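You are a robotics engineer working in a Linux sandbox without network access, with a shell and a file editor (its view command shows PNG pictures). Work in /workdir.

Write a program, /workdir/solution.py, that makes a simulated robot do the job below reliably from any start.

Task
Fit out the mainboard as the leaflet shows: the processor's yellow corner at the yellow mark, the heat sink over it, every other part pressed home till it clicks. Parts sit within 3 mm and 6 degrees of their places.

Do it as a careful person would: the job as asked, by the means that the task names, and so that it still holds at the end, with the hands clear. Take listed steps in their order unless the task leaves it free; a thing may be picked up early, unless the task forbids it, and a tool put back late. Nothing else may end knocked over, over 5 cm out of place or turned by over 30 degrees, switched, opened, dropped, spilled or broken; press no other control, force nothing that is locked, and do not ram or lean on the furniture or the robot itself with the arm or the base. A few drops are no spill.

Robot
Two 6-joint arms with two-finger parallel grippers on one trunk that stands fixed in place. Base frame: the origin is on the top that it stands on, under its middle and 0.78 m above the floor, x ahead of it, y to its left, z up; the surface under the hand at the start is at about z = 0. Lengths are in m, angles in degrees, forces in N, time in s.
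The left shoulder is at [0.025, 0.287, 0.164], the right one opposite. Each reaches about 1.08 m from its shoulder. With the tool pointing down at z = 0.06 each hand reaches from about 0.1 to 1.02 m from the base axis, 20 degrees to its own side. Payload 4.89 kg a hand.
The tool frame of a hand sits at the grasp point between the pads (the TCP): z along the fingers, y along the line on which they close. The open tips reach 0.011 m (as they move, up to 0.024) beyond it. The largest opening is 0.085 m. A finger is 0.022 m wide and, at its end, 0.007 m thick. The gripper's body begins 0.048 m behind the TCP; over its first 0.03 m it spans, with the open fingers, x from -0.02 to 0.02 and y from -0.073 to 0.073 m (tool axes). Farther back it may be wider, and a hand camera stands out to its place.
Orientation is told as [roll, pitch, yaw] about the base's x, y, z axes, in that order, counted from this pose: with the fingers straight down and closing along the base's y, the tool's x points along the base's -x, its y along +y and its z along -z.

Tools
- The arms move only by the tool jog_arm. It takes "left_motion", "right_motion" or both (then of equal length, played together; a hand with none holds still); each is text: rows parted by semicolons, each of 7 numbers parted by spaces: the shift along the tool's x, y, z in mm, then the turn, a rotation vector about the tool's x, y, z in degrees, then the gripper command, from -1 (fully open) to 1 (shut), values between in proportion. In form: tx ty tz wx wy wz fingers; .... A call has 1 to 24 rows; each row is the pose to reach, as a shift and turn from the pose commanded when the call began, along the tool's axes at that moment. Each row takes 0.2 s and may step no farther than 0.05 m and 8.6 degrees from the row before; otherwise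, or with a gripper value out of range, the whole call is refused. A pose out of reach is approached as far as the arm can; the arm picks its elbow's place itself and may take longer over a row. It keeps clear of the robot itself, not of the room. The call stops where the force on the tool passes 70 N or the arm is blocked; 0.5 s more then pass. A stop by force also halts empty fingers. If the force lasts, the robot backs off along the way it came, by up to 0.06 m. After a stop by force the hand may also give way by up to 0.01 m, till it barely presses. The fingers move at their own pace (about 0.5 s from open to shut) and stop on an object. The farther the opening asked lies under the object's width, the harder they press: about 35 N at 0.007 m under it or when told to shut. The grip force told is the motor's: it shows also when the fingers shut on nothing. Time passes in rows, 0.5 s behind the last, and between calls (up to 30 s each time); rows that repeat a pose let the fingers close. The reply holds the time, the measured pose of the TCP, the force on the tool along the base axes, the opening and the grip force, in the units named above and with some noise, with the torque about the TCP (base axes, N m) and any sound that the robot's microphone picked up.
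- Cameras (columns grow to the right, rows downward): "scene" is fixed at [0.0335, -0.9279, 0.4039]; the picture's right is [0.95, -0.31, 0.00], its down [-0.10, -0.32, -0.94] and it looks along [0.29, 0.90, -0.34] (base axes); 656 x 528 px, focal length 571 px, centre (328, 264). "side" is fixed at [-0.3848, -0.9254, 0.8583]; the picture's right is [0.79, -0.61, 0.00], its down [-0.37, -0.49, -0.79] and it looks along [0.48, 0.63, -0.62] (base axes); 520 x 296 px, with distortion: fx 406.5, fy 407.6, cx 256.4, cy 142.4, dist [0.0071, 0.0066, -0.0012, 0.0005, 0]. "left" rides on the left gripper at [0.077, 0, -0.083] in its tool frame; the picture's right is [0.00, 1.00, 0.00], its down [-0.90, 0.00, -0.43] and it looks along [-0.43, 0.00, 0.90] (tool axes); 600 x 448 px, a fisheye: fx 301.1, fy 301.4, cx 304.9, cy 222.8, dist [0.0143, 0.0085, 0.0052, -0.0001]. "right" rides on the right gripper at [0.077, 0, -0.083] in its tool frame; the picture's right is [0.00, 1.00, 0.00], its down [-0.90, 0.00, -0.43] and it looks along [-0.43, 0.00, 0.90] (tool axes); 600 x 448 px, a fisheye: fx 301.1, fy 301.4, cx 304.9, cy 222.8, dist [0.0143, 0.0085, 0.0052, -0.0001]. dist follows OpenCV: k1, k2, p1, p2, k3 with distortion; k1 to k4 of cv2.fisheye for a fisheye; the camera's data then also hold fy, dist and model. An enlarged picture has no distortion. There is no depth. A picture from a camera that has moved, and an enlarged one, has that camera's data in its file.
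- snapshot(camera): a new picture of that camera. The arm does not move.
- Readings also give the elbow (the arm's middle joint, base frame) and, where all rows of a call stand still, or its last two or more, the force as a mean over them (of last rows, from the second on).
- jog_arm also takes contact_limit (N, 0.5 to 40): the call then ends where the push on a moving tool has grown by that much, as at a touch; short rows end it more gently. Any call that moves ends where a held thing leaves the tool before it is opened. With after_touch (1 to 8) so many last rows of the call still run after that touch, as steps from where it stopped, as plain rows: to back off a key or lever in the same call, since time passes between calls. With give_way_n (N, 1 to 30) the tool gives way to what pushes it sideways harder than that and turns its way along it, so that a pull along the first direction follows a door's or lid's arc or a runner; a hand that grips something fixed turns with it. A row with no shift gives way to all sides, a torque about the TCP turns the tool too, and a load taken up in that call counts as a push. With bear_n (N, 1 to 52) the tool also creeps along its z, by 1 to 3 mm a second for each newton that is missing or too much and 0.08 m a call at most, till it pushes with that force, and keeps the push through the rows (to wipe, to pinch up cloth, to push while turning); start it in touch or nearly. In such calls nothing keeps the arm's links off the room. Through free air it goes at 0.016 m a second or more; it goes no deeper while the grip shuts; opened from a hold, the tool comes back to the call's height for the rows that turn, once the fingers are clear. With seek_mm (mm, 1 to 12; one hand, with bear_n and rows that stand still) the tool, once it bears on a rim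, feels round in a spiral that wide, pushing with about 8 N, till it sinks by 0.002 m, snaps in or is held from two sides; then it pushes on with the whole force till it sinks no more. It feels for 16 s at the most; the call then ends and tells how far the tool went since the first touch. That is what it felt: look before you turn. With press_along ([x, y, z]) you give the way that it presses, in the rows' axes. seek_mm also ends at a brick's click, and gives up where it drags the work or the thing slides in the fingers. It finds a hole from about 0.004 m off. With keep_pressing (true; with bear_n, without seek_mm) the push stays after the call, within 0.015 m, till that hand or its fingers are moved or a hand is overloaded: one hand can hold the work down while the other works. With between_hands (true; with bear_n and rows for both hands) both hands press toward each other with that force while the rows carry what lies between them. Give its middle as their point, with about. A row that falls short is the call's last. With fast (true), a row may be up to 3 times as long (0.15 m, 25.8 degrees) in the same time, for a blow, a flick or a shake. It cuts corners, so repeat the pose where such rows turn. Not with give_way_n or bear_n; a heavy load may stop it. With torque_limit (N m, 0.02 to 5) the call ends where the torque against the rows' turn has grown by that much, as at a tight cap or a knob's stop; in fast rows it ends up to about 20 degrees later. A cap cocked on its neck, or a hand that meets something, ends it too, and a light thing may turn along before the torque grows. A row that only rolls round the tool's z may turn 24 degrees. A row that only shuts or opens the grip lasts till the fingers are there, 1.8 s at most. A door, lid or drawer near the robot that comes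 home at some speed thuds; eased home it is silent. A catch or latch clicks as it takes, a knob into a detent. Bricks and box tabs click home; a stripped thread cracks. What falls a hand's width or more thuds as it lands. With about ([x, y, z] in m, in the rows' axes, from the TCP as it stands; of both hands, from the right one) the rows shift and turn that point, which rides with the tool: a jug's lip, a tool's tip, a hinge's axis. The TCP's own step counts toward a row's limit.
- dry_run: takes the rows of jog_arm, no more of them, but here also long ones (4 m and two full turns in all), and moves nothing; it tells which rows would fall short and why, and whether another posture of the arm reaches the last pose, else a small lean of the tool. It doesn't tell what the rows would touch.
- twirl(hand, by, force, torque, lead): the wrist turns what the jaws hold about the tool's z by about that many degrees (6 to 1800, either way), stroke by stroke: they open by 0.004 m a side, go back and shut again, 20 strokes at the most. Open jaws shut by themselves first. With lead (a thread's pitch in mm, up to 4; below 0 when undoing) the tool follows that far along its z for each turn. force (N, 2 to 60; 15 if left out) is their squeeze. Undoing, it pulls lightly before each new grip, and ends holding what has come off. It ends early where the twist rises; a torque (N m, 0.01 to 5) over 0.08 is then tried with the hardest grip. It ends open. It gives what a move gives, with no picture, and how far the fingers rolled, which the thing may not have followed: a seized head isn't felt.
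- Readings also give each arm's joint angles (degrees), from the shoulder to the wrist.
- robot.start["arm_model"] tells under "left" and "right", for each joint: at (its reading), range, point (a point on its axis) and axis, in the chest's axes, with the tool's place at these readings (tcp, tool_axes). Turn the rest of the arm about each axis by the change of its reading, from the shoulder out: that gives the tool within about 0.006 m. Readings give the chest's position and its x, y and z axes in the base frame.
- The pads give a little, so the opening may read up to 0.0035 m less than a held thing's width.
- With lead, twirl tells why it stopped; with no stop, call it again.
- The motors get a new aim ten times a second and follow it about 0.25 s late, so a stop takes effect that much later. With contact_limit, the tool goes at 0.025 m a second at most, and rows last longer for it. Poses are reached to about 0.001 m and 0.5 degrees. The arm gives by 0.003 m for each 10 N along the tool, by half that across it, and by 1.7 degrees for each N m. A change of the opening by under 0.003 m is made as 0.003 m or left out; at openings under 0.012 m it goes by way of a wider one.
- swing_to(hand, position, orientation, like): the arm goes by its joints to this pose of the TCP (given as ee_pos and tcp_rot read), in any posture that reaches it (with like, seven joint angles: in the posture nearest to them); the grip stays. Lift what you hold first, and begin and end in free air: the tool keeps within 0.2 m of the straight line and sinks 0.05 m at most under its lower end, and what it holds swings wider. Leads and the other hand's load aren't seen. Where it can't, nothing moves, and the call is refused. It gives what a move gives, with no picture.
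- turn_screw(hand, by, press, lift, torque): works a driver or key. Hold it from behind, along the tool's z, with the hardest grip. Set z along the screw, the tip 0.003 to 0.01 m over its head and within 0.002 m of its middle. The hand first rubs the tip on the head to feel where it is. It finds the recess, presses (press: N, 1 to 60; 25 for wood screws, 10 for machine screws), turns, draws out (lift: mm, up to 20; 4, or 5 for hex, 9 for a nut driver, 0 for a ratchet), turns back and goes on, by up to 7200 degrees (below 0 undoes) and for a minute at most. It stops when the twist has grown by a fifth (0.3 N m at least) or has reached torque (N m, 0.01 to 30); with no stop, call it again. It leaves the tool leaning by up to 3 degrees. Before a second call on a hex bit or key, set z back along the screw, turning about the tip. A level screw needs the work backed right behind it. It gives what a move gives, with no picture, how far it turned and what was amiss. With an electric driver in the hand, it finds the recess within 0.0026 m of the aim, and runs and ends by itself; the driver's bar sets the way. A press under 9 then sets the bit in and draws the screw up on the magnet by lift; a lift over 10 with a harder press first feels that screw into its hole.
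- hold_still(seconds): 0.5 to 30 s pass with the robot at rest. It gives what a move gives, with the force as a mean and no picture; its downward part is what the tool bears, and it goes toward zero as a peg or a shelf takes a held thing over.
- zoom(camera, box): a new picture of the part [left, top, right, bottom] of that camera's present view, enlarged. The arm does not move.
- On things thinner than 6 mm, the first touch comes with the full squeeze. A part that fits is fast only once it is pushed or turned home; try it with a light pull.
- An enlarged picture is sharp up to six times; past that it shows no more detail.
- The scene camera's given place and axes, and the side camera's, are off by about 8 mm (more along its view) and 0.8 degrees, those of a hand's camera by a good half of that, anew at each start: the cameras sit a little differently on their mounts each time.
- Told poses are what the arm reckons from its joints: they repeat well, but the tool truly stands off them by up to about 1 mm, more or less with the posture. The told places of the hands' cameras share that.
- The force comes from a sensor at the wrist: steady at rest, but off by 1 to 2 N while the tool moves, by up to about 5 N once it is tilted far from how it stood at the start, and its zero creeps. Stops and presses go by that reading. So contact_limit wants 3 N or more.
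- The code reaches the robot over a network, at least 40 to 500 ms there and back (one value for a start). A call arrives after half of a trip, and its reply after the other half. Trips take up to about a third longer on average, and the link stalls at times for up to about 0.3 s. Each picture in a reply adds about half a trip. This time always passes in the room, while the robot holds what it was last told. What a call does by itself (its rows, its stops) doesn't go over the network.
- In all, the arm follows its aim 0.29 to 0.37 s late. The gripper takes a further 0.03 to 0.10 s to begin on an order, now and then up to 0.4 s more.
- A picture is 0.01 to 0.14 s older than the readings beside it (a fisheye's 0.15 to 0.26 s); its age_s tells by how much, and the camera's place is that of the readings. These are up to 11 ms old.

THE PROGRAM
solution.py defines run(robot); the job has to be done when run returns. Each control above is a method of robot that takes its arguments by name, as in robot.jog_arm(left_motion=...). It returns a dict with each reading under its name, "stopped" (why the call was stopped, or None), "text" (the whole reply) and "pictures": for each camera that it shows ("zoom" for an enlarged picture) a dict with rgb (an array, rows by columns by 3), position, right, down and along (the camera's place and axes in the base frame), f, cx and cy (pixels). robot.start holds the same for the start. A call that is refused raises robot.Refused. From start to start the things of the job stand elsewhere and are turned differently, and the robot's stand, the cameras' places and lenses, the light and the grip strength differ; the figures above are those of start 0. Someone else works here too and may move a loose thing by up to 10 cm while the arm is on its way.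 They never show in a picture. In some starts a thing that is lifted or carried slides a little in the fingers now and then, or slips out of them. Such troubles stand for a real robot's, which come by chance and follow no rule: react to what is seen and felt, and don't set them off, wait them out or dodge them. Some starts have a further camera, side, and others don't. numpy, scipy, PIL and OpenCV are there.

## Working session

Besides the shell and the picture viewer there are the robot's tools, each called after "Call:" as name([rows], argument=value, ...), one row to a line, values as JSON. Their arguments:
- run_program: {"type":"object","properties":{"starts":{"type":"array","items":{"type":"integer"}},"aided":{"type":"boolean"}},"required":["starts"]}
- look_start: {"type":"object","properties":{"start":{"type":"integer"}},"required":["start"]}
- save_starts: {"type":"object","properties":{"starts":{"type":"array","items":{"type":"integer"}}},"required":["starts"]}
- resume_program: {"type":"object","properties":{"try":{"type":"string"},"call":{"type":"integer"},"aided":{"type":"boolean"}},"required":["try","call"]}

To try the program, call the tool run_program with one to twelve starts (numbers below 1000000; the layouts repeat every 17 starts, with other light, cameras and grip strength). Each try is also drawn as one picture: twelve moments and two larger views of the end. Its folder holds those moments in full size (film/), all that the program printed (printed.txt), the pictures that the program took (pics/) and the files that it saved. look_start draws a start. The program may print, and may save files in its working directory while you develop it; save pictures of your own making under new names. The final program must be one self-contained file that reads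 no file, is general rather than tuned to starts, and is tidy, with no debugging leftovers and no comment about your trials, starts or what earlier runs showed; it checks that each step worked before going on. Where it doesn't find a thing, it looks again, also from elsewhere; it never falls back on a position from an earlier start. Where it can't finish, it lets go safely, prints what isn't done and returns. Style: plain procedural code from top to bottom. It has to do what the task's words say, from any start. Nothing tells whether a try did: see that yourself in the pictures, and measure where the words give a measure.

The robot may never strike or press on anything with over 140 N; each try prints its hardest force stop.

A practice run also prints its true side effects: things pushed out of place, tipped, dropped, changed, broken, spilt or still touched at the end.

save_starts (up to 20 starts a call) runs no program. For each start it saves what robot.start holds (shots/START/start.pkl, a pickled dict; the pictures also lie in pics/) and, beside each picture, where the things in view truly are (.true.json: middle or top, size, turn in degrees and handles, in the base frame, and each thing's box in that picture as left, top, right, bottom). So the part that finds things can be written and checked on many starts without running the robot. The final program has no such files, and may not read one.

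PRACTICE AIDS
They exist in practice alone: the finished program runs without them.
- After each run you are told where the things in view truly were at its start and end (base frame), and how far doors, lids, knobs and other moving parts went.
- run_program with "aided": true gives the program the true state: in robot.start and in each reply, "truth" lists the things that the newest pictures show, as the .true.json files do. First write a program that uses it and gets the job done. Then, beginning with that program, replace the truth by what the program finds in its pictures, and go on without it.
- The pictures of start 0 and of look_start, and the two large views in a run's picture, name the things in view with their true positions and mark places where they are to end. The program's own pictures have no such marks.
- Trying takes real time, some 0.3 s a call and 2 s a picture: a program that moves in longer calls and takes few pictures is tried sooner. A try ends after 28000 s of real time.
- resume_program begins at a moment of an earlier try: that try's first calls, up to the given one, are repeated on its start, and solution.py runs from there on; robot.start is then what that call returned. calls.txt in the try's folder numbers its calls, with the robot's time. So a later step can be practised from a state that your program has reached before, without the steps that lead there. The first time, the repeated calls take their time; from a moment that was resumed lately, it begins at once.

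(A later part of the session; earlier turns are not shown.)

View /workdir/g1.png

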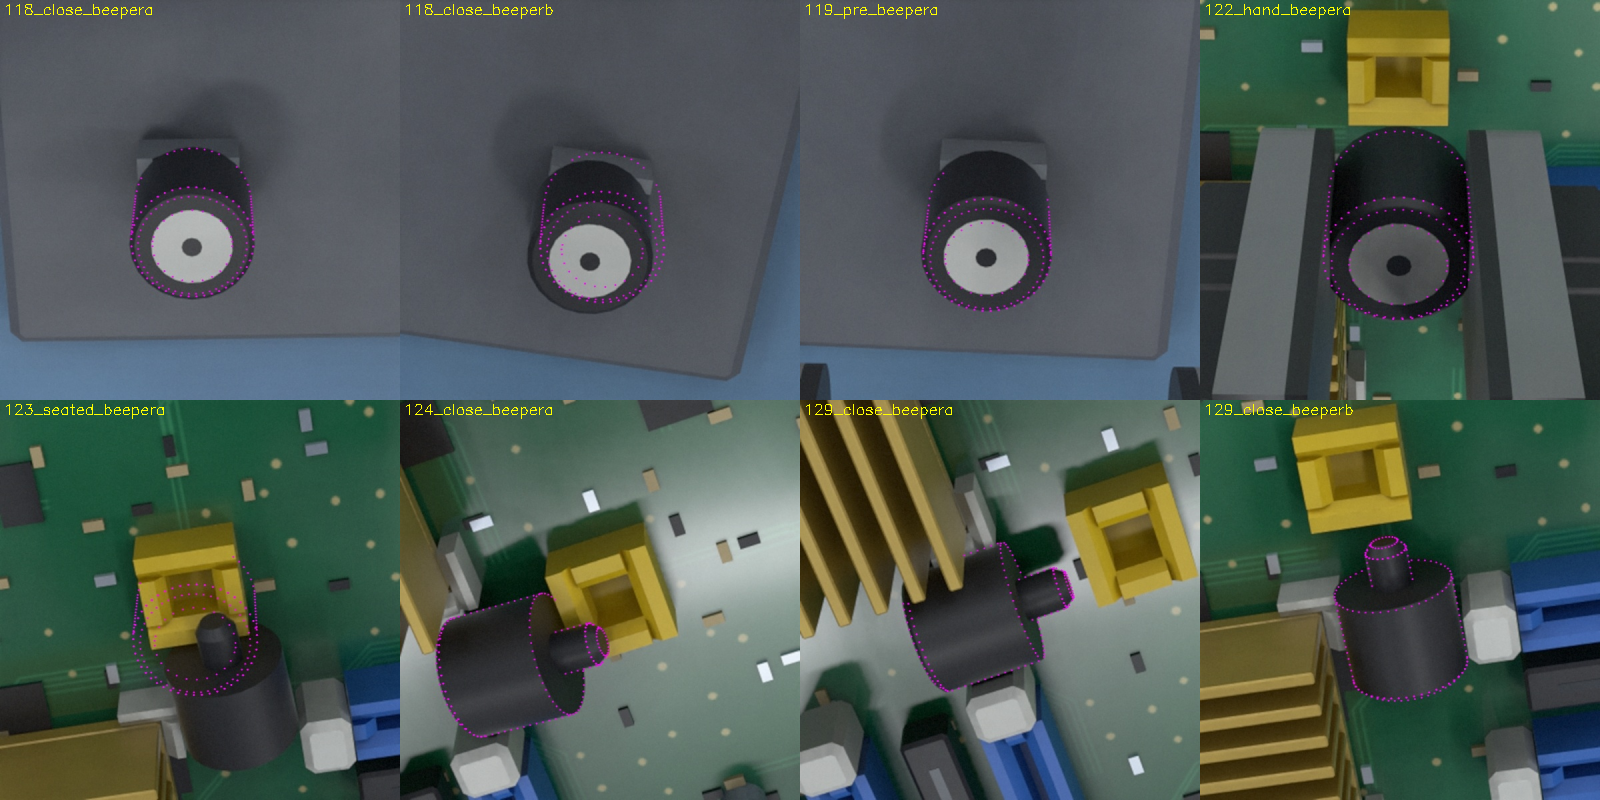

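```bash
cd /workdir && cat src/g_plan.py
```

```text
# ---------------------------------------------------------------- how each part is taken and where it goes

SPINS = [turn(EZ, degrees) for degrees in range(0, 360, 15)]
ALL_ROUND, HALF_ROUND = range(-180, 180, 15), range(0, -181, -15)  # tilts; half will do for a part with two like sides


def pinches(centre, closing, width, face, tilts, depths, offsets=(0,), up=EZ, drawback=0.0):
    """Ways to take a part by two opposite faces, each with a cost that falls as more of the face is under the pads.

    face gives their half sizes, across and up. The tool is tilted about the line on which it closes;
    its tips go past the centre by a depth, and it stands beside it by an offset.
    """
    axes = frame(np.array(centre, float), np.cross(closing, up), up)
    grid = np.linspace(-0.95, 0.95, 20)
    points = np.array([[u * face[0], 0, v * face[1]] for u in grid for v in grid])
    found = []
    for tilt in tilts:
        way = turn(EY, tilt) @ DOWN
        across, ahead = points @ way[:3, 0], points @ way[:3, 2]
        for depth in depths:
            for offset in offsets:
                inset = np.minimum(11 - np.abs(across - offset), depth - ahead)
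                area = 4 * face[0] * face[1] * np.clip(inset / 1.5, 0, 1).mean()
                cost = drawback + 15 / np.sqrt(area + 1e-3) + 0.04 * abs(offset)
                found += [dict(pose=axes @ way @ shift(offset, 0, depth - tip_ahead(width)) @ side, width=width, cost=cost,
                               way=(int(np.argmax(closing)), tilt, n)) for n, side in enumerate(HALVES)
                          if area > min(14, 2 * face[0] * face[1])]
    return found


def card_pinches(name):
    """By its top edge, by its bracket, by its plate on either side of its cooler, and across its height."""
    front, top, tab = (KINDS[name][measure] for measure in ("front", "top", "tab"))
    return (pinches((0, 0, top - 1.5), EX, 3, (30, 1.5), (0,), (1.3,))
            + pinches((-6.2, front + 1, top + 6), EY, 2, (8.8, 6), range(-180, 180, 10), range(0, 8), range(-9, 10), drawback=3)
            + [grasp for y in KINDS[name]["bare"] for grasp in
               pinches((0, y, top - 6), EX, 1.6, (11, 6), (0, -20, 20, -40, 40), (0, 5), (0, -4, 4), drawback=5)]
            + [grasp for y, foot, drawback in ((0, 0, 3), (-tab / 2 - 14, 9, 4), (tab / 2 + 14, 9, 4)) for grasp in
               pinches((0, y, (foot + top) / 2), EZ, top - foot, (10, 0.8), (0, 180), (1.5, 2.5, 5, 8), up=EX, drawback=drawback)])


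STEPS = (0, -3, 3, -5, 5, -7, 7, -9, 9)
# turns: how the part may be turned and still be the same. entry: how far over its seat it begins to meet it.
# clicks: whether it has to be pressed home. stands: where it can be stood up, if not on the bench.
# A grasp with sink is made that much lower, with the finger tips down on the ground, or they would ride up on the part.
# short: how far over its seat it is let go, to be pressed home afterwards. lean: how far the tool may lean at its seat.
HANDLING = {
    "processor": dict(turns=[np.eye(4)], entry=3, clicks=False,
                      stands=("tray", [shift(z=14.8) @ quarter for quarter in QUARTERS]),
                      grasps=pinches((0, 0, 2.2), EX, 37.5, (15, 2.2), (0,), (1.9, 1.2))
                      + pinches((0, 0, 2.2), EX, 37.5, (15, 2.2), ALL_ROUND, (-4, -2, 0, 1.2, 3), STEPS, drawback=1)),
    "regulator heat sink": dict(turns=HALVES, entry=4, clicks=True,
                                grasps=pinches((0, 0, 13), EX, 14, (20, 11), (0, -15), (3, 0, -3))
                                + pinches((0, 0, 12), EX, 14, (20, 11), HALF_ROUND[2:], (-10, -5, 0), drawback=0.5)
                                + pinches((0, 0, 12), EY, 42, (7, 12), HALF_ROUND, (-3, 0, 3, 5), STEPS, drawback=0.3)),
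    "chipset heat sink": dict(turns=HALVES, entry=4, clicks=True,
                              grasps=[grasp for closing in (EY, EX) for grasp in
                                      pinches((0, 0, 9), closing, 34, (17, 9), HALF_ROUND, (-2, 1, 4), (0, -5, 5))]),
    "beeper": dict(turns=SPINS, entry=5.5, clicks=True,
                   stands=("tray", [shift(*TRAY_WELLS[4][:2], 14.6)]),
                   grasps=pinches((0, 0, 6), EY, 14, (2.5, 6), HALF_ROUND, (2, 3, 4, 5), STEPS)
                   + pinches((0, 0, 3.25), EZ, 17.5, (4, 4), (0, -15, 15), (4,), up=EX, drawback=2)),
    "coin cell": dict(turns=SPINS, entry=4.5, clicks=True, short=2.5, lean=50, stands=("tray", [shift(0, -58, 14.8)]),
                      grasps=pinches((0, 0, 1.6), EY, 20, (3, 1.6), (-30, -45), (2, 3), (-7, -8))
                      + pinches((0, 0, 1.6), EY, 20, (3, 1.6), HALF_ROUND, (2, 3, 4), STEPS, drawback=1)
                      + [dict(grasp, sink=1.4) for grasp in
                         pinches((0, 0, 1.6), EY, 20, (8, 1.6), (0, -180), (1.0, 0.6), STEPS, drawback=3)
                         + pinches((0, 0, 1.6), EY, 20, (3, 1.6), HALF_ROUND[1:-1], (1,), STEPS, drawback=3)]),
    "memory stick": dict(turns=[np.eye(4)], entry=7, clicks=True,
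                         stands=("rack", [shift(*row[:2], 8.2) @ half for row in RACK_WELLS for half in HALVES]),
                         grasps=pinches((0, 0, 24), EY, 5.2, (55, 11.6), (0, -15, 15), (2, -2), (0, -20, 20, -40, 40))
                         + pinches((0, 0, 24), EY, 5.2, (55, 11.6), (0,), (-5.5, -8.6), (0, -30, 30), drawback=1)
                         + [grasp for x in (-52, 0, 52) for depth, drawback in ((1.9, 1.6), (2.5, 1), (5, 1)) for grasp in
                            pinches((x, 0, 17.8), EZ, 35.6, (14, 2.6), (0, 180), (depth,), up=EY, drawback=drawback)]),
    "round heat sink": dict(turns=HALVES, entry=12.5, clicks=False,
                            grasps=[grasp for closing in (EX, EY) for grasp in
                                    pinches((0, 0, 28.5), closing, 55.8, (14, 1.5), (0,), (6,))]),
    "push pin": dict(turns=SPINS, entry=8.5, clicks=True,
                     stands=("tray", [shift(*row[:2], 17.2) for row in TRAY_WELLS[:4]]),
                     grasps=pinches((0, 0, 17), EY, 14, (2.5, 7), HALF_ROUND, (2, 3, 4, 5, 6.5), STEPS)
                     + pinches((0, 0, 7.75), EZ, 32.5, (4, 4), (0, -15, 15), (4,), up=EX, drawback=2)),
    "fan": dict(turns=QUARTERS, entry=5, clicks=True,
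                grasps=pinches((0, 0, 7.5), EY, 50, (20, 7.5), HALF_ROUND, (-1, 2, 4), (0, -5, 5))),
    "blue card": dict(turns=[np.eye(4)], entry=7.7, clicks=True, short=5.5, lean=72, grasps=card_pinches("blue card"),
                      stands=("holder", [shift(*HOLDER_WELLS[0][:2], 8.2) @ half for half in HALVES])),
    "yellow card": dict(turns=[np.eye(4)], entry=7.7, clicks=True, short=5.5, lean=72, grasps=card_pinches("yellow card"),
                        stands=("holder", [shift(*HOLDER_WELLS[1][:2], 8.2) @ half for half in HALVES])),
}

# The leaflet's steps in their order: the part, what it goes on, and its place there.
JOB = ([("processor", "board", shift(0, 0, 17))]
       + [("regulator heat sink", "board", shift(65, y, 14)) for y in (26, -26)]
       + [("chipset heat sink", "board", shift(-115, -80, 14)), ("coin cell", "board", shift(-129, -26, 17)),
          ("beeper", "board", shift(-91, -46, 19))]
       + [("memory stick", "board", shift(-5, y, 14.3)) for y in MEMORY_ROWS]
       + [("round heat sink", "board", shift(0, 0, 21.4))]
       + [("push pin", "round heat sink", shift(x, y, 3)) for x, y in ((40, 40), (-40, -40), (40, -40), (-40, 40))]
       + [("fan", "round heat sink", shift(0, 0, 30)),
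          ("yellow card", "board", shift(-135, 72, 14.5)), ("blue card", "board", shift(-95, 47, 14.3))])


# ---------------------------------------------------------------- planning a move


def lean_costs(poses, grasp, limit, low_camera):
    """For each pose of a part, what it costs that the tool leans, and that its camera is on the low side."""
    lean = np.degrees(np.arccos(np.clip(-poses[:, 2, :3] @ grasp["pose"][:3, 2], -1, 1)))
    dip = np.maximum(0, -poses[:, 2, :3] @ grasp["pose"][:3, 0])
    return np.where(lean <= limit, 1.5 * (lean / limit) ** 2 + low_camera * dip, np.inf)


def fits(name, grasp):
    """Whether the fingers keep clear of the rest of the part in this grasp."""
    if "fits" not in grasp:
        fingers = carried(grasp["pose"], finger_solids(grasp["width"] + 2, grasp["width"] + 6))
        grasp["fits"] = gap(fingers, KINDS[NAMES[name]]["solids"], 1) > 0.9
    return grasp["fits"]


def cheapest_reach(hand, grasp, poses, costs, around, wrist, known, finger_room=0.5):
    """Of these poses of a part, the one at which the hand holds it with most ease: its cost, number and wrist angle."""
    best = (np.inf, None, None)
    fingers = finger_solids(grasp["width"], grasp["width"] + 4)
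    for n in np.argsort(costs):
        if costs[n] >= best[0]:
            break
        tool, key = poses[n] @ grasp["pose"], (hand, n, grasp["way"], *grasp["pose"][:3, 3] // 8)
        if key not in known:
            passed = (tool, tool @ shift(z=-45), shift(z=25) @ tool)
            known[key] = min(arm_room(hand, pose, around) for pose in passed), joints_for(hand, tool)
        room, q = known[key]
        if room >= 0:
            cost = costs[n] + 0.05 * max(0, 15 - room) + abs(q[5] - wrist) / 500
            room = gap(carried(tool, fingers), around, 4) if cost < best[0] else -99
            if room > finger_room and cost + 0.12 * (4 - room) ** 2 < best[0]:
                best = cost + 0.12 * (4 - room) ** 2, n, q[5]
    return best


def plan_move(name, targets, lean_limit, shunned=(), drawbacks=0.0):
    """The best hand and grasp to bring a part to one of these poses, or None.

    shunned lists what has failed: hands, hands with ways to grasp, and None for each time that no plan was found;
    then the fingers may brush other things. Gives the hand, the grasp, how the part's frame is turned for it,
    and the target's number.
    """
    if len(targets) == 0:
        return None
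    handling = HANDLING[things[name]["kind"]]
    starts = things[name]["pose"] @ np.array(handling["turns"])
    targets = shift(z=handling.get("short", 0.7)) @ np.array(targets)
    around = {hand: all_round(hand, [name]) for hand in HANDS}
    ways, leans = {grasp["way"]: grasp for grasp in handling["grasps"]}, {}
    for way, grasp in ways.items():
        at_start, at_end = lean_costs(starts, grasp, 62, 0.2), lean_costs(targets, grasp, lean_limit, 1.5) + drawbacks
        leans[way] = at_start.min() + at_end.min(), at_start, at_end
    awkward = {hand: 0.8 * (hand != now["hand"]) + 1.5 * is_across(hand, starts[0]) + 0.5 * shunned.count(hand) for hand in HANDS}
    options = [(grasp["cost"] + awkward[hand] + 2.0 * failures, hand, grasp)
               for grasp in handling["grasps"] for hand in HANDS if (failures := shunned.count((hand, grasp["way"]))) < 2]
    best, known_starts, known_ends = (np.inf, None), {}, {}
    for cost, hand, grasp in sorted(options, key=lambda option: option[0] + leans[option[2]["way"]][0]):
        least, at_start, at_end = leans[grasp["way"]]
        if cost + least >= best[0]:
            break
        if not fits(name, grasp):
            continue
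        first, start, wrist = cheapest_reach(hand, grasp, starts, at_start, around[hand], joints_of(hand)[5], known_starts,
                                             0.5 - min(2, shunned.count(None)))
        if cost + first + at_end.min() < best[0]:
            second, end, _ = cheapest_reach(hand, grasp, targets, at_end, around[hand], wrist, known_ends)
            if cost + first + second < best[0]:
                best = cost + first + second, (hand, grasp, handling["turns"][start], end)
    return best[1]


def free_spots(name, count=5):
    """Places on the bench with room round them, near the part and the board."""
    radius = KINDS[things[name]["kind"]]["radius"]
    around = standing_about([name])[1:]
    spots = [np.array([x, y, 0.0]) for x in range(160, 661, 25) for y in range(-480, 481, 25)]
    spots.sort(key=lambda spot: np.linalg.norm(spot - middle_of(name)) + 1.2 * np.linalg.norm(spot - middle_of("board")))
    chosen = []
    for spot in spots:
        if len(chosen) < count and all(np.linalg.norm(spot - other) > 70 for other in chosen):
            if gap(rod(spot, spot + 60 * EZ, radius)[None], around) > 24:
                chosen.append(spot)
    return chosen


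def resting_poses(name, attitudes):
    """The part's poses when it is laid on the bench at a free spot, turned in one of these ways."""
    form = KINDS[things[name]["kind"]]
    poses = []
    for spot in free_spots(name):
        for attitude in attitudes:
            centred = attitude @ shift(*-form["middle"])
            lowest = apply(centred, form["shape"]["corners"])[:, 2].min()
            poses += [shift(*spot[:2], -lowest) @ turn(EZ, yaw) @ centred for yaw in range(0, 360, 45)]
    return poses


def placed_on(fixture, places):
    """The poses of these places on a fixture, or on the bench."""
    return (things[fixture]["pose"] if fixture else np.eye(4)) @ np.array(places).reshape(-1, 4, 4)


def free_stands(name):
    """Where the part can be stood upright: on what, and its poses there."""
    handling, own = HANDLING[things[name]["kind"]], KINDS[things[name]["kind"]]["solids"]
    if "stands" not in handling:
        return None, resting_poses(name, [np.eye(4)])
    fixture, places = handling["stands"]
    if fixture not in things:
        return None, []
    around = standing_about([name, fixture])
    return fixture, [place @ spin for place in places for spin in handling["turns"]
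                     if gap(carried(things[fixture]["pose"] @ place, own), around) > 2]


def lying_places(name):
    return None, resting_poses(name, steady_attitudes(name))


def tipping_move(name, shunned):
    """For a part that is upside down: a move that lets it go on its side or aslant, so that it falls over; or None.

    A thin part may first have to be laid on its stand, where it can be taken aslant.
    """
    if level_attitude(things[name]["pose"]) is not UPSIDE_DOWN:
        return None
    for tilt, height in product((70, 78) if is_thin(name) else (90, 60), (0, 5, 11)):
        places = [shift(z=height) @ pose for pose in resting_poses(name, [turn(EY, tilt) @ quarter for quarter in QUARTERS])]
        plan = plan_move(name, places, 72, shunned)
        if plan:
            return plan, None, places
    stand, places = free_stands(name)
    places = [place @ shift(z=KINDS[NAMES[name]]["size"][2]) @ UPSIDE_DOWN for place in places if is_thin(name)]
    plan = plan_move(name, placed_on(stand, places), 72, shunned)
    return plan and (plan, stand, places)


def offers_at(meeting, giver, grasp, grasps, around):
    """The grasps by which the other hand can take a part that is held out in this pose, the best first."""
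    tool = meeting @ grasp["pose"]
    if tool[2, 2] > -0.2 or arm_room(giver, tool, around) < 15:
        return []
    arm = arm_solids(giver, joints_for(giver, tool), finger_solids(grasp["width"], grasp["width"]))
    around = np.vstack([around, grown(arm, OWN_ROOM)])
    return [offer for offer in sorted(grasps, key=lambda offer: offer["cost"])
            if offer["way"][:2] == (1, 0) and abs((offer["pose"] - grasp["pose"])[0, 3]) > 65
            and all(arm_room(OTHER[giver], meeting @ offer["pose"] @ shift(z=-back), around) > 15 for back in (0, 45))]


def plan_hand_over(name):
    """A hand and a grasp by which to hold a part out, the part's pose then, and the other hand's grasps; or None."""
    grasps, pose = HANDLING[things[name]["kind"]]["grasps"], things[name]["pose"][None]
    around = standing_about([name])
    meetings = [shift(x, 0, z) @ quarter @ turn(EX, roll) for x, z in ((330, 130), (280, 190))
                for quarter in HALVES + QUARTERS[1::2] for roll in (45, -45)]
    takings = [(grasp["cost"] + cheapest_reach(hand, grasp, pose, lean_costs(pose, grasp, 62, 0), around, 0, {}, -0.8)[0], hand, grasp)
               for hand in HANDS for grasp in grasps if grasp["width"] > 20 and abs(grasp["pose"][0, 3]) > 20]
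    for cost, giver, grasp in sorted(takings, key=lambda taking: taking[0] + 2 * is_across(taking[1], pose[0])):
        for meeting in meetings if cost < np.inf else []:
            offers = offers_at(meeting, giver, grasp, grasps, around)
            if offers:
                return giver, grasp, meeting, offers
    return None


def holds_on(name, hand, pose, around):
    """For each way to grasp a part in this pose, the best grasp of this hand with its cost; the cheapest first."""
    known, found = {}, {}
    for grasp in sorted(HANDLING[NAMES[name]]["grasps"], key=lambda grasp: grasp["cost"]):
        lean = lean_costs(pose[None], grasp, 62, 0)
        if grasp["way"] not in found and lean < np.inf and fits(name, grasp):
            cost = grasp["cost"] + cheapest_reach(hand, grasp, pose[None], lean, around, 0, known)[0]
            found.update({grasp["way"]: (cost, grasp)} if cost < np.inf else {})
    return sorted(found.values(), key=lambda hold: hold[0])


def plan_parting(name, other):
    """A hand and a grasp by which to hold out a card with another stuck to it, its pose then, and a grasp of the other; or None."""
    pose, stuck = things[name]["pose"], inverse(things[name]["pose"]) @ things[other]["pose"]
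    around = standing_about([name, other])
    for hand in sorted(HANDS, key=lambda hand: is_across(hand, pose)):
        for _, grasp in holds_on(name, hand, pose, standing_about([name])):
            for half in HALVES:
                meeting = shift(330, 0, 150) @ half @ turn(EY, -90 * np.sign(pose[2, 0])) @ shift(*-stuck[:3, 3] / 2)
                tool = meeting @ grasp["pose"]
                if (MIRROR[hand] @ tool)[1, 3] < -50 and arm_room(hand, tool, around) > 15:
                    arm = grown(arm_solids(hand, joints_for(hand, tool), finger_solids(WIDEST, WIDEST)), 3 * OWN_ROOM)
                    in_the_way = np.vstack([around, arm, carried(meeting, KINDS[NAMES[name]]["solids"])])
                    for _, offer in holds_on(other, OTHER[hand], meeting @ stuck, in_the_way):
                        return hand, grasp, meeting, offer
    return None
```

```bash
cd /workdir && cat src/h_find.py
```

```text
# ---------------------------------------------------------------- finding things

MAT = np.array([92.0, 130, 166])
PALETTE = [("mat", MAT), ("mat", (45, 68, 92)), ("black", (35, 37, 41)), ("black", (55, 57, 60)), ("grey", (96, 101, 107)),
           ("pale", (145, 152, 156)), ("pale", (195, 212, 226)), ("cream", (180, 178, 158)), ("orange", (225, 118, 42)),
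           ("orange", (130, 65, 22)), ("yellow", (200, 165, 60)), ("yellow", (70, 54, 16)), ("blue", (18, 42, 90)),
           ("blue", (55, 95, 165)), ("blue", (65, 82, 165)), ("blue", (50, 62, 101)), ("red", (150, 62, 58)), ("red", (66, 40, 42)),
           ("green", (40, 94, 64)), ("green", (88, 123, 99))]
TINTS = ["unseen", *dict(PALETTE)]
UPRIGHT, ON_SIDE, ON_END, UPSIDE_DOWN, LEANING = np.eye(4), turn(EY, 90), turn(EX, 90), turn(EY, 180), turn(EY, 25)


def numbers_of(tints):
    return [TINTS.index(tint) for tint in tints.split()]


def look(tints, body, attitudes=(UPRIGHT,), more="", rim=False, swing=180, marks=(), least=0.45):
    """How a thing stands out: the tints and the shape of its outline, how it may lie, and its other tints.

    With rim, the first piece is a plain border on which other things may lie. swing is how far it may be turned.
    marks are pieces, with their tints, that tell which way round it is. least is the score it needs in a close look.
    """
    shape = make_shape(body, max(1.2, np.ptp(np.vstack(body), axis=0).max() / 30))
    return dict(tints=numbers_of(tints), all_tints=numbers_of(tints + " " + more), shape=shape, attitudes=attitudes,
                rim=rim, swing=swing, marks=marks, least=least)


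def pieces_of(kind_name, count):
    return KINDS[kind_name]["shape"]["pieces"][:count]


ANY_FACE = (UPRIGHT, ON_SIDE, ON_END, UPSIDE_DOWN)
# In the order in which they are looked for: what has been found no longer misleads the search for the rest.
LOOKS = {
    "board": look("cream green blue black pale grey", [box(-162, 92, -138, 154, 0, 8), box(-150, 80, -114, 130, 8, 12)],
                  more="yellow", rim=True, marks=[(box(-150, 80, -114, 130, 11, 12), "green")]),
    "leaflet": look("cream pale grey green", pieces_of("leaflet", 2), more="black blue red orange yellow",
                    rim=True, swing=60),
    "round heat sink": look("pale black orange grey cream", [block(0, 0, 96, 96, 0, 3), block(0, 0, 56, 56, 27, 32)],
                            more="yellow", rim=True),
    "blue card": look("blue", pieces_of("blue card", 2)[1:], (ON_SIDE, inverse(ON_SIDE)), "pale"),
    "yellow card": look("yellow", pieces_of("yellow card", 2), (ON_SIDE, inverse(ON_SIDE)), "pale cream"),
    "tray": look("grey", pieces_of("tray", 1)),
    "rack": look("pale grey red black", pieces_of("rack", 1), rim=True),
    "holder": look("pale grey", pieces_of("holder", 1)),
    "memory stick": look("red", [block(10, 0, 113, 5.2, 9, 35.6)], (ON_END, inverse(ON_END)), "black green pale",
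                         marks=[(block(0, 0, 133, 1.3, 0, 4), "yellow"), (pieces_of("memory stick", 2)[1], "pale")]),
    "fan": look("black grey blue pale", pieces_of("fan", 1), (UPRIGHT, ON_SIDE)),
    "chipset heat sink": look("yellow", [block(0, 0, 34, 34, 0, 18)], ANY_FACE, "black"),
    "regulator heat sink": look("blue", [block(0, 0, 14, 42, 0, 24)], ANY_FACE, "black"),
    "processor": look("pale green yellow", pieces_of("processor", 2), (UPRIGHT, LEANING), "black",
                      marks=[(pieces_of("processor", 3)[2], "yellow orange")]),
    "push pin": look("orange", [cone(7, 7, 10, 24, sides=12), cone(5.5, 5.5, 0, 10, sides=12)], (ON_SIDE, UPSIDE_DOWN), "pale"),
    "coin cell": look("pale", [cone(10, 10, 0, 3.2, sides=12)], (UPRIGHT, LEANING), "black",
                      marks=[(cone(1, 1, 3.1, 3.2), "black grey"), (cone(1, 1, 0, 0.1), "pale")], least=0.62),
    "beeper": look("black", [cone(7, 7, 0, 12, sides=12), cone(2.4, 2.4, -5.5, 0, sides=8)], (ON_SIDE, UPSIDE_DOWN), "pale"),
}
FIXTURES = ("board", "tray", "rack", "holder")
gains = dict(left=np.ones(3), right=np.ones(3))  # by hand: what brings the mat to its usual colour
handled, dropped = set(), set()  # the names of the parts that have been in a hand, and that have left it unawares
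PITCH = 2.0


def steady_attitudes(name):
    """How a part can be laid on the bench."""
    if "card" in name:
        return [inverse(ON_SIDE) @ turn(EZ, -KINDS[name]["slope"]), ON_SIDE]
    return [attitude for attitude in LOOKS[things[name]["kind"]]["attitudes"] if attitude[2, 2] > -0.5 and attitude is not LEANING]


def level_attitude(pose):
    """How a part would lie on the bare bench: on the face that is lowest in this pose."""
    faces = (UPRIGHT, UPSIDE_DOWN, ON_SIDE, inverse(ON_SIDE), ON_END, inverse(ON_END))
    return max(faces, key=lambda attitude: attitude[2, :3] @ pose[2, :3])


def is_upright(name):
    return level_attitude(things[name]["pose"]) is UPRIGHT


def is_thin(name):
    return KINDS[NAMES[name]]["size"][2] < 5


def set_gains(hand, views):
    colours = np.vstack([view["rgb"][::8, ::8].reshape(-1, 3) for view in views]).astype(float)
    red, green, blue = colours.T
    gains[hand] = MAT / np.median(colours[(blue > 1.4 * red) & (green > 1.2 * red) & (green > 50)], axis=0)


def hue_space(rgb):
    red, green, blue = np.moveaxis(np.log(np.asarray(rgb, np.float32) + 15), -1, 0)
    return np.stack([red - green, blue - green, 0.33 * green], axis=-1)


def tints_of(view):
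    """The tint of each pixel; none where the robot hides the bench."""
    if "tints" not in view:
        hues = hue_space(cv2.GaussianBlur(view["rgb"], (0, 0), 0.8) * gains[view["hand"]])
        nearest = cKDTree(hue_space([rgb for _, rgb in PALETTE])).query(hues)[1]
        view["tints"] = np.array([TINTS.index(tint) for tint, _ in PALETTE], np.uint8)[nearest]
        size, eye = view["tints"].shape[::-1], view["pose"][:3, 3]
        ways = rays(view, level_grid((4, 4), size, 0, 8)[..., :2])
        own = np.vstack([view["arms"], FOOT, carried(view["tool"], finger_solids(view["opening"], view["opening"]))])
        blocked = behind(own, eye + ways.reshape(-1, 3) * eye[2] / np.maximum(-ways.reshape(-1, 3)[:, 2:], 0.2), eye)
        view["tints"][cv2.resize(blocked.reshape(ways.shape[:2]).astype(np.float32), size) > 0.1] = 0
    return view["tints"]


def unexplained(view, name):
    """The view's tints without those of the other known things. A part that has been handled may lie on the board."""
    tints = tints_of(view).copy()
    for other, thing in things.items():
        seen = LOOKS[thing["kind"]]
        skipped = other == name or in_hand(other) or other == "board" and name in handled
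        for number, piece in enumerate([] if skipped else seen["shape"]["pieces"]):
            area = silhouette(view, thing["pose"], piece)
            if area.any():
                area = cv2.dilate(area, np.ones((5, 5))) > 0
                own = [n for n in seen["all_tints"] if n < TINTS.index("orange") or number > 0 or not seen["rim"]]
                tints[area] = np.where(np.isin(tints[area], own), TINTS.index("mat") * (thing["kind"] in FIXTURES), tints[area])
    return tints


def outline_view(view, name):
    """The view with only the outline of what has this thing's tints."""
    tints = unexplained(view, name)
    slit = 2 * int(1.6 * view["f"] / view["pose"][2, 3]) + 1
    marked = np.isin(tints, LOOKS[things[name]["kind"]]["tints"]).astype(np.float32)
    marked = cv2.morphologyEx(marked, cv2.MORPH_CLOSE, cv2.getStructuringElement(cv2.MORPH_ELLIPSE, (slit, slit)))
    marked[tints == 0] = np.nan
    return dict(view, outline=marked, edges=4 * cv2.GaussianBlur(marked, (7, 7), 1.5)[..., None])


def resting(form, attitude):
    """The pose in which a shape lies on the bench in this attitude, with its middle over the origin."""
    corners = apply(attitude, form["corners"])
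    low, high = corners.min(axis=0), corners.max(axis=0)
    return shift(*-(low + high)[:2] / 2, -low[2]) @ attitude


def from_above(outlines, grid):
    """For each point of a level grid, from -1 to 1: how far these views agree that it is inside their outlines."""
    seen = []
    for view in outlines:
        pixels = project(view, grid)
        seen.append(np.where(in_picture(view, pixels), sample(view["outline"], pixels), np.nan))
    return (np.nansum(2 * np.array(seen) - 1, axis=0) / (np.isfinite(seen).sum(axis=0) + 0.3)).astype(np.float32)


def board_middle(views):
    """Roughly where the board is, by its green; None if there is too little of that."""
    grid = level_grid(*bench_area(), 12, 5)
    green = [dict(view, outline=np.where(tints_of(view), tints_of(view) == TINTS.index("green"), np.float32("nan")))
             for view in views]
    share = cv2.blur(np.maximum(from_above(green, grid), 0), (49, 49), borderType=cv2.BORDER_CONSTANT)
    DEBUG("note", "green", share.max())
    return grid[share > 0.9 * share.max()].mean(axis=0) if share.max() > 0.08 else None


def likely_poses(kind_name, outlines, low, high, floor):
    """For the few places at this height where the thing's outline best covers its tints: the poses to try there."""
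    grid = level_grid(low, high, floor + 10, PITCH)
    plan = from_above(outlines, grid)
    form, radius = LOOKS[kind_name]["shape"], KINDS[kind_name]["radius"]
    half, rim = int(radius / PITCH) + 8, 2 * int(np.clip(radius / 10, 2, 6)) + 1
    poses, responses, turns = [], [], np.array(HANDLING.get(kind_name, {}).get("turns", [UPRIGHT]))
    for attitude in LOOKS[kind_name]["attitudes"]:
        for yaw in np.arange(-LOOKS[kind_name]["swing"], LOOKS[kind_name]["swing"], 30 if radius < 28 else 15 if radius < 60 else 7.5):
            pose = turn(EZ, yaw) @ resting(form, attitude)
            if all(np.abs(pose @ turns - other)[:, :3, :3].max(axis=(1, 2)).min() > 0.01 for other in poses):
                inside = np.zeros((2 * half + 1, 2 * half + 1), np.float32)
                corners = (apply(pose, form["corners"])[:, :2] / PITCH + half) * 16
                cv2.fillConvexPoly(inside, cv2.convexHull(corners.astype(np.int32)), 1, shift=4)
                around = cv2.dilate(inside, np.ones((rim, rim))) - inside
                poses.append(pose)
                responses.append(cv2.filter2D(plan, -1, inside / inside.sum() - around / around.sum(),
                                              borderType=cv2.BORDER_CONSTANT).astype(np.float16).ravel())
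    responses, spots, places = np.array(responses), grid.reshape(-1, 3)[:, :2], []
    while len(places) < 3 and responses.max() > 0.25:
        near = np.flatnonzero(np.linalg.norm(spots - spots[responses.max(axis=0).argmax()], axis=1) < 0.6 * radius + 5)
        values, best = responses[:, near].max(axis=1), near[responses[:, near].argmax(axis=1)]
        places.append([shift(*spots[best[n]], floor) @ poses[n] for n in np.argsort(-values)[:12] if values[n] > 0.75 * values.max()])
        responses[:, near] = 0
    return places


def likelihood(name, pose):
    """How well a loose part may be in this pose: not sunk into the bench or a plate, not inside a thing, not in the air."""
    form, others = KINDS[NAMES[name]], np.vstack([ROOM[:1], on_bench([name])])
    own, plates = carried(pose, form["solids"]), [solids_of(other)[:1] for other in FIXTURES if other in things]
    core = carried(pose @ shift(*form["middle"]), solid(0, 0, 0, 0, 0, 0))
    return (np.interp(gap(own, np.vstack([ROOM[:1]] + plates), 1), (-10, -2), (0.67, 1))
            * np.interp(gap(core, others, 1), (-2, 0), (0.5, 1)) * np.interp(gap(own, others, 12), (3, 12), (1, 0.6)))


def raised(name, pose):
    """The pose lifted till a loose part is no longer inside a fixture or a fitted part."""
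    below = np.vstack([ROOM[:1]] + [solids_of(other) for other in (*FIXTURES, *fitted) if other in things])
    while NAMES[name] in HANDLING and gap(carried(pose, KINDS[NAMES[name]]["solids"]), below, 1) < -0.3:
        pose = shift(z=0.5) @ pose
    return pose


def best_views(views, points, count):
    """The views that show a good part of these points from nearest by."""
    views = [view for view in views if in_picture(view, project(view, points), 10).mean() > 0.25]
    return sorted(views, key=lambda view: np.linalg.norm(view["pose"][:3, 3] - points.mean(axis=0)))[:count]


def silhouette(view, pose, piece):
    """The pixels that a convex piece covers."""
    area, corners = np.zeros(view["rgb"].shape[:2], np.uint8), apply(pose, piece)
    corners = corners[apply(inverse(view["pose"]), corners)[:, 2] > 20]
    if len(corners) > 2:
        cv2.fillConvexPoly(area, cv2.convexHull(project(view, corners).round().astype(np.int32)), 1)
    return area


def filled(kind_name, pose, outlines, enough=1.0):
    """The share of a thing's silhouette that shows its tints; no view counts for more than enough."""
    form, shares, weights = LOOKS[kind_name]["shape"], [], []
    for view in outlines:
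        inside = np.concatenate([view["outline"][silhouette(view, pose, piece) > 0] for piece in form["pieces"]])
        shown = 1.05 - behind(view["covers"], apply(pose, form["points"][::4]), view["pose"][:3, 3]).mean()
        shares.append(min(enough, np.nansum(inside) / (np.isfinite(inside).sum() + 1)))
        weights.append(shown * np.isfinite(inside).sum() + 1)
    return np.average(shares, weights=weights)


def marks_shown(kind_name, pose, views):
    """How many of a thing's marks these views show in their places. A flat mark on the side turned away doesn't count."""
    shown = 0.0
    for piece, tints in LOOKS[kind_name]["marks"]:
        if np.ptp(piece[:, 2]) > 0.5 or (piece[0, 2] - KINDS[kind_name]["middle"][2]) * pose[2, 2] > 0:
            inside = np.concatenate([tints_of(view)[silhouette(view, pose, piece) > 0] for view in views])
            shown += min(1.0, 2 * np.isin(inside, numbers_of(tints)).sum() / (len(inside) + 1))
    return shown


def try_pose(name, pose, views, outlines, level=True, rough=True):
    """Fits the thing from this pose on: if that is rough, first by its outline; then by all its edges.

    With level, it keeps its height and doesn't tilt. Gives a score and the pose.
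    """
    kind_name = things[name]["kind"]
    form, size = LOOKS[kind_name]["shape"], max(1.0, KINDS[kind_name]["radius"] / 45)
    centre, count = apply(pose, KINDS[kind_name]["middle"]), 5 if size < 2 else 10
    views, outlines = (best_views(some, apply(pose, form["points"]), count) for some in (views, outlines))
    if not views:
        return 0.0, pose
    free = np.array([1, 1, not level, not level, not level, 1])
    pose, covered = fit_edges(form, pose, outlines, rough * free * [4, 4, 2, 5, 5, 10],
                              (6 * size, 4 * size, 3 * size, 2 * size, 2) if rough else (2,), shift(*centre))
    grain = max(0.5, 1.2 * np.linalg.norm(views[-1]["pose"][:3, 3] - centre) / views[-1]["f"])
    pose, score = fit_edges(KINDS[kind_name]["shape"], pose, views, free * [1, 1, 1, 2, 2, 2], (1.5 * size, 1.2, grain), shift(*centre))
    likely = (1 if level else 0.9) * (likelihood(name, pose) if kind_name in HANDLING else 1)
    score += 0.5 * covered + 0.2 * marks_shown(kind_name, pose, views)
    return score * filled(kind_name, pose, outlines, 0.45) / 0.45 * likely, pose


def usual_poses(kind_name):
    """The poses of a part in those of its stands that no other part takes."""
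    fixture, places = HANDLING.get(kind_name, {}).get("stands", (None, []))
    taken = [middle_of(other) for other in things if things[other]["kind"] == kind_name]
    return [pose for pose in things[fixture]["pose"] @ np.array(places)
            if np.linalg.norm(apply(pose, KINDS[kind_name]["middle"]) - taken, axis=1).min() > 8] if fixture in things else []


def levelled(kind_name, pose):
    """The pose tipped about the thing's middle till the face that is lowest lies level."""
    middle, up = apply(pose, KINDS[kind_name]["middle"]), pose[:3, :3] @ level_attitude(pose)[2, :3]
    return shift(*middle) @ turn(np.cross(up, EZ), angle_between(up, EZ)) @ shift(*-middle) @ pose


def tipped(kind_name, pose):
    """The pose tipped about the thing's middle, toward all sides."""
    middle = apply(pose, KINDS[kind_name]["middle"])
    return [shift(*middle) @ turn(spin[:3, 0], tilt) @ shift(*-middle) @ pose for spin in SPINS[::3] for tilt in (20, 45)]


def flipped(kind_name, pose):
    """The poses in which the thing has much the same outline, but is the other way round."""
    middle = LOOKS[kind_name]["shape"]["pieces"][0].mean(axis=0)
    return [pose @ shift(*middle) @ turn(axis, 180) @ shift(*-middle) for axis in (EX, EY, EZ)]


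def find(name, views, low, high, least=0.45):
    """Looks for a thing in this part of the bench, and notes where it is. Tells whether it was found.

    What has fallen may lie on top of other things, and aslant.
    """
    kind_name, before, fallen = NAMES[name], things.get(name), name in dropped
    things[name], loose = dict(kind=kind_name, pose=shift(z=-1000)), kind_name in HANDLING
    views = [with_covers(view, name) for view in views]
    outlines = [outline_view(view, name) for view in views]
    tried = [(0.0, UPRIGHT)]
    for pose in [] if fallen else usual_poses(kind_name):
        for start in [pose] + round_about(pose) * bool(before):
            score, fit = try_pose(name, start, views, outlines)
            tried.append((1.3 * score, fit))
    sure = max(score for score, _ in tried) > 0.9
    for rough in (True, False) if before else ():
        tried.append(try_pose(name, before["pose"], views, outlines, not loose, rough))
    for floor in [] if sure else [0, 14, 30, 50] if fallen else [0]:
        for number, poses in enumerate(likely_poses(kind_name, outlines, low, high, floor)):
            if number + floor == 0 or max(score for score, _ in tried) < 0.7:
                tried += [try_pose(name, raised(name, pose), views, outlines, level)
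                          for pose in poses for level in {not floor, not loose}]
    for _, pose in sorted(tried, key=lambda entry: -entry[0])[:3] if fallen else []:
        tried += [try_pose(name, start, views, outlines, False) for start in tipped(kind_name, pose)]
        tried.append(try_pose(name, levelled(kind_name, pose), views, outlines, True, False))
    for start in flipped(kind_name, max(tried, key=lambda entry: entry[0])[1]) if fallen else []:
        fits = [try_pose(name, start, views, outlines, False, rough) for rough in (True, False)]
        tried += [(0.95 * score, fit) for score, fit in fits]
    score, things[name]["pose"] = max(tried, key=lambda entry: entry[0])
    DEBUG("find", name, tried)
    if score < least:
        del things[name]
        things.update({name: before} if before else {})
    return score >= least


def mark_changes(view, first):
    """Lets what looks in this picture as it did in an earlier one from the same place count as bare mat."""
    pixels = level_grid((0, 0), view["rgb"].shape[1::-1], 0, 1)[..., :2]
    before = sample(first["rgb"], project(first, on_level(view, pixels, 12)))
    change = hue_space(cv2.GaussianBlur(view["rgb"], (0, 0), 1.2)) - hue_space(cv2.GaussianBlur(before, (0, 0), 1.2))
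    changed = np.linalg.norm(change - np.median(change, axis=(0, 1)), axis=2) > 0.12
    changed = cv2.morphologyEx(changed.astype(np.uint8), cv2.MORPH_OPEN, np.ones((3, 3)))
    changed = cv2.morphologyEx(changed, cv2.MORPH_CLOSE, np.ones((7, 7)))
    for name in handled - dropped:
        changed |= silhouette(view, things[name]["pose"], KINDS[NAMES[name]]["shape"]["corners"])
    tints_of(view)[(changed == 0) & (tints_of(view) > 0)] = TINTS.index("mat")
    DEBUG("change", view, before, changed)


def changes_since(firsts):
    """Takes these pictures again, to look at what has changed."""
    views = []
    for first in sorted(firsts, key=lambda view: view["hand"] != now["hand"]):
        for view in look_from(first["hand"], first["tool"], first["subject"]):
            mark_changes(view, first)
            views.append(view)
    return views


def bench_area():
    """The corners of the part of the bench that belongs to this job."""
    y = things["board"]["pose"][1, 3] if "board" in things else 0
    return np.array([-20, y - 560]), np.array([790, y + 590])


COUNTS = {kind_name: max(1, [step[0] for step in JOB].count(kind_name)) for kind_name in LOOKS}
NAMES = {kind_name + f" {n + 1}" * (count > 1): kind_name for kind_name, count in COUNTS.items() for n in range(count)}
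```

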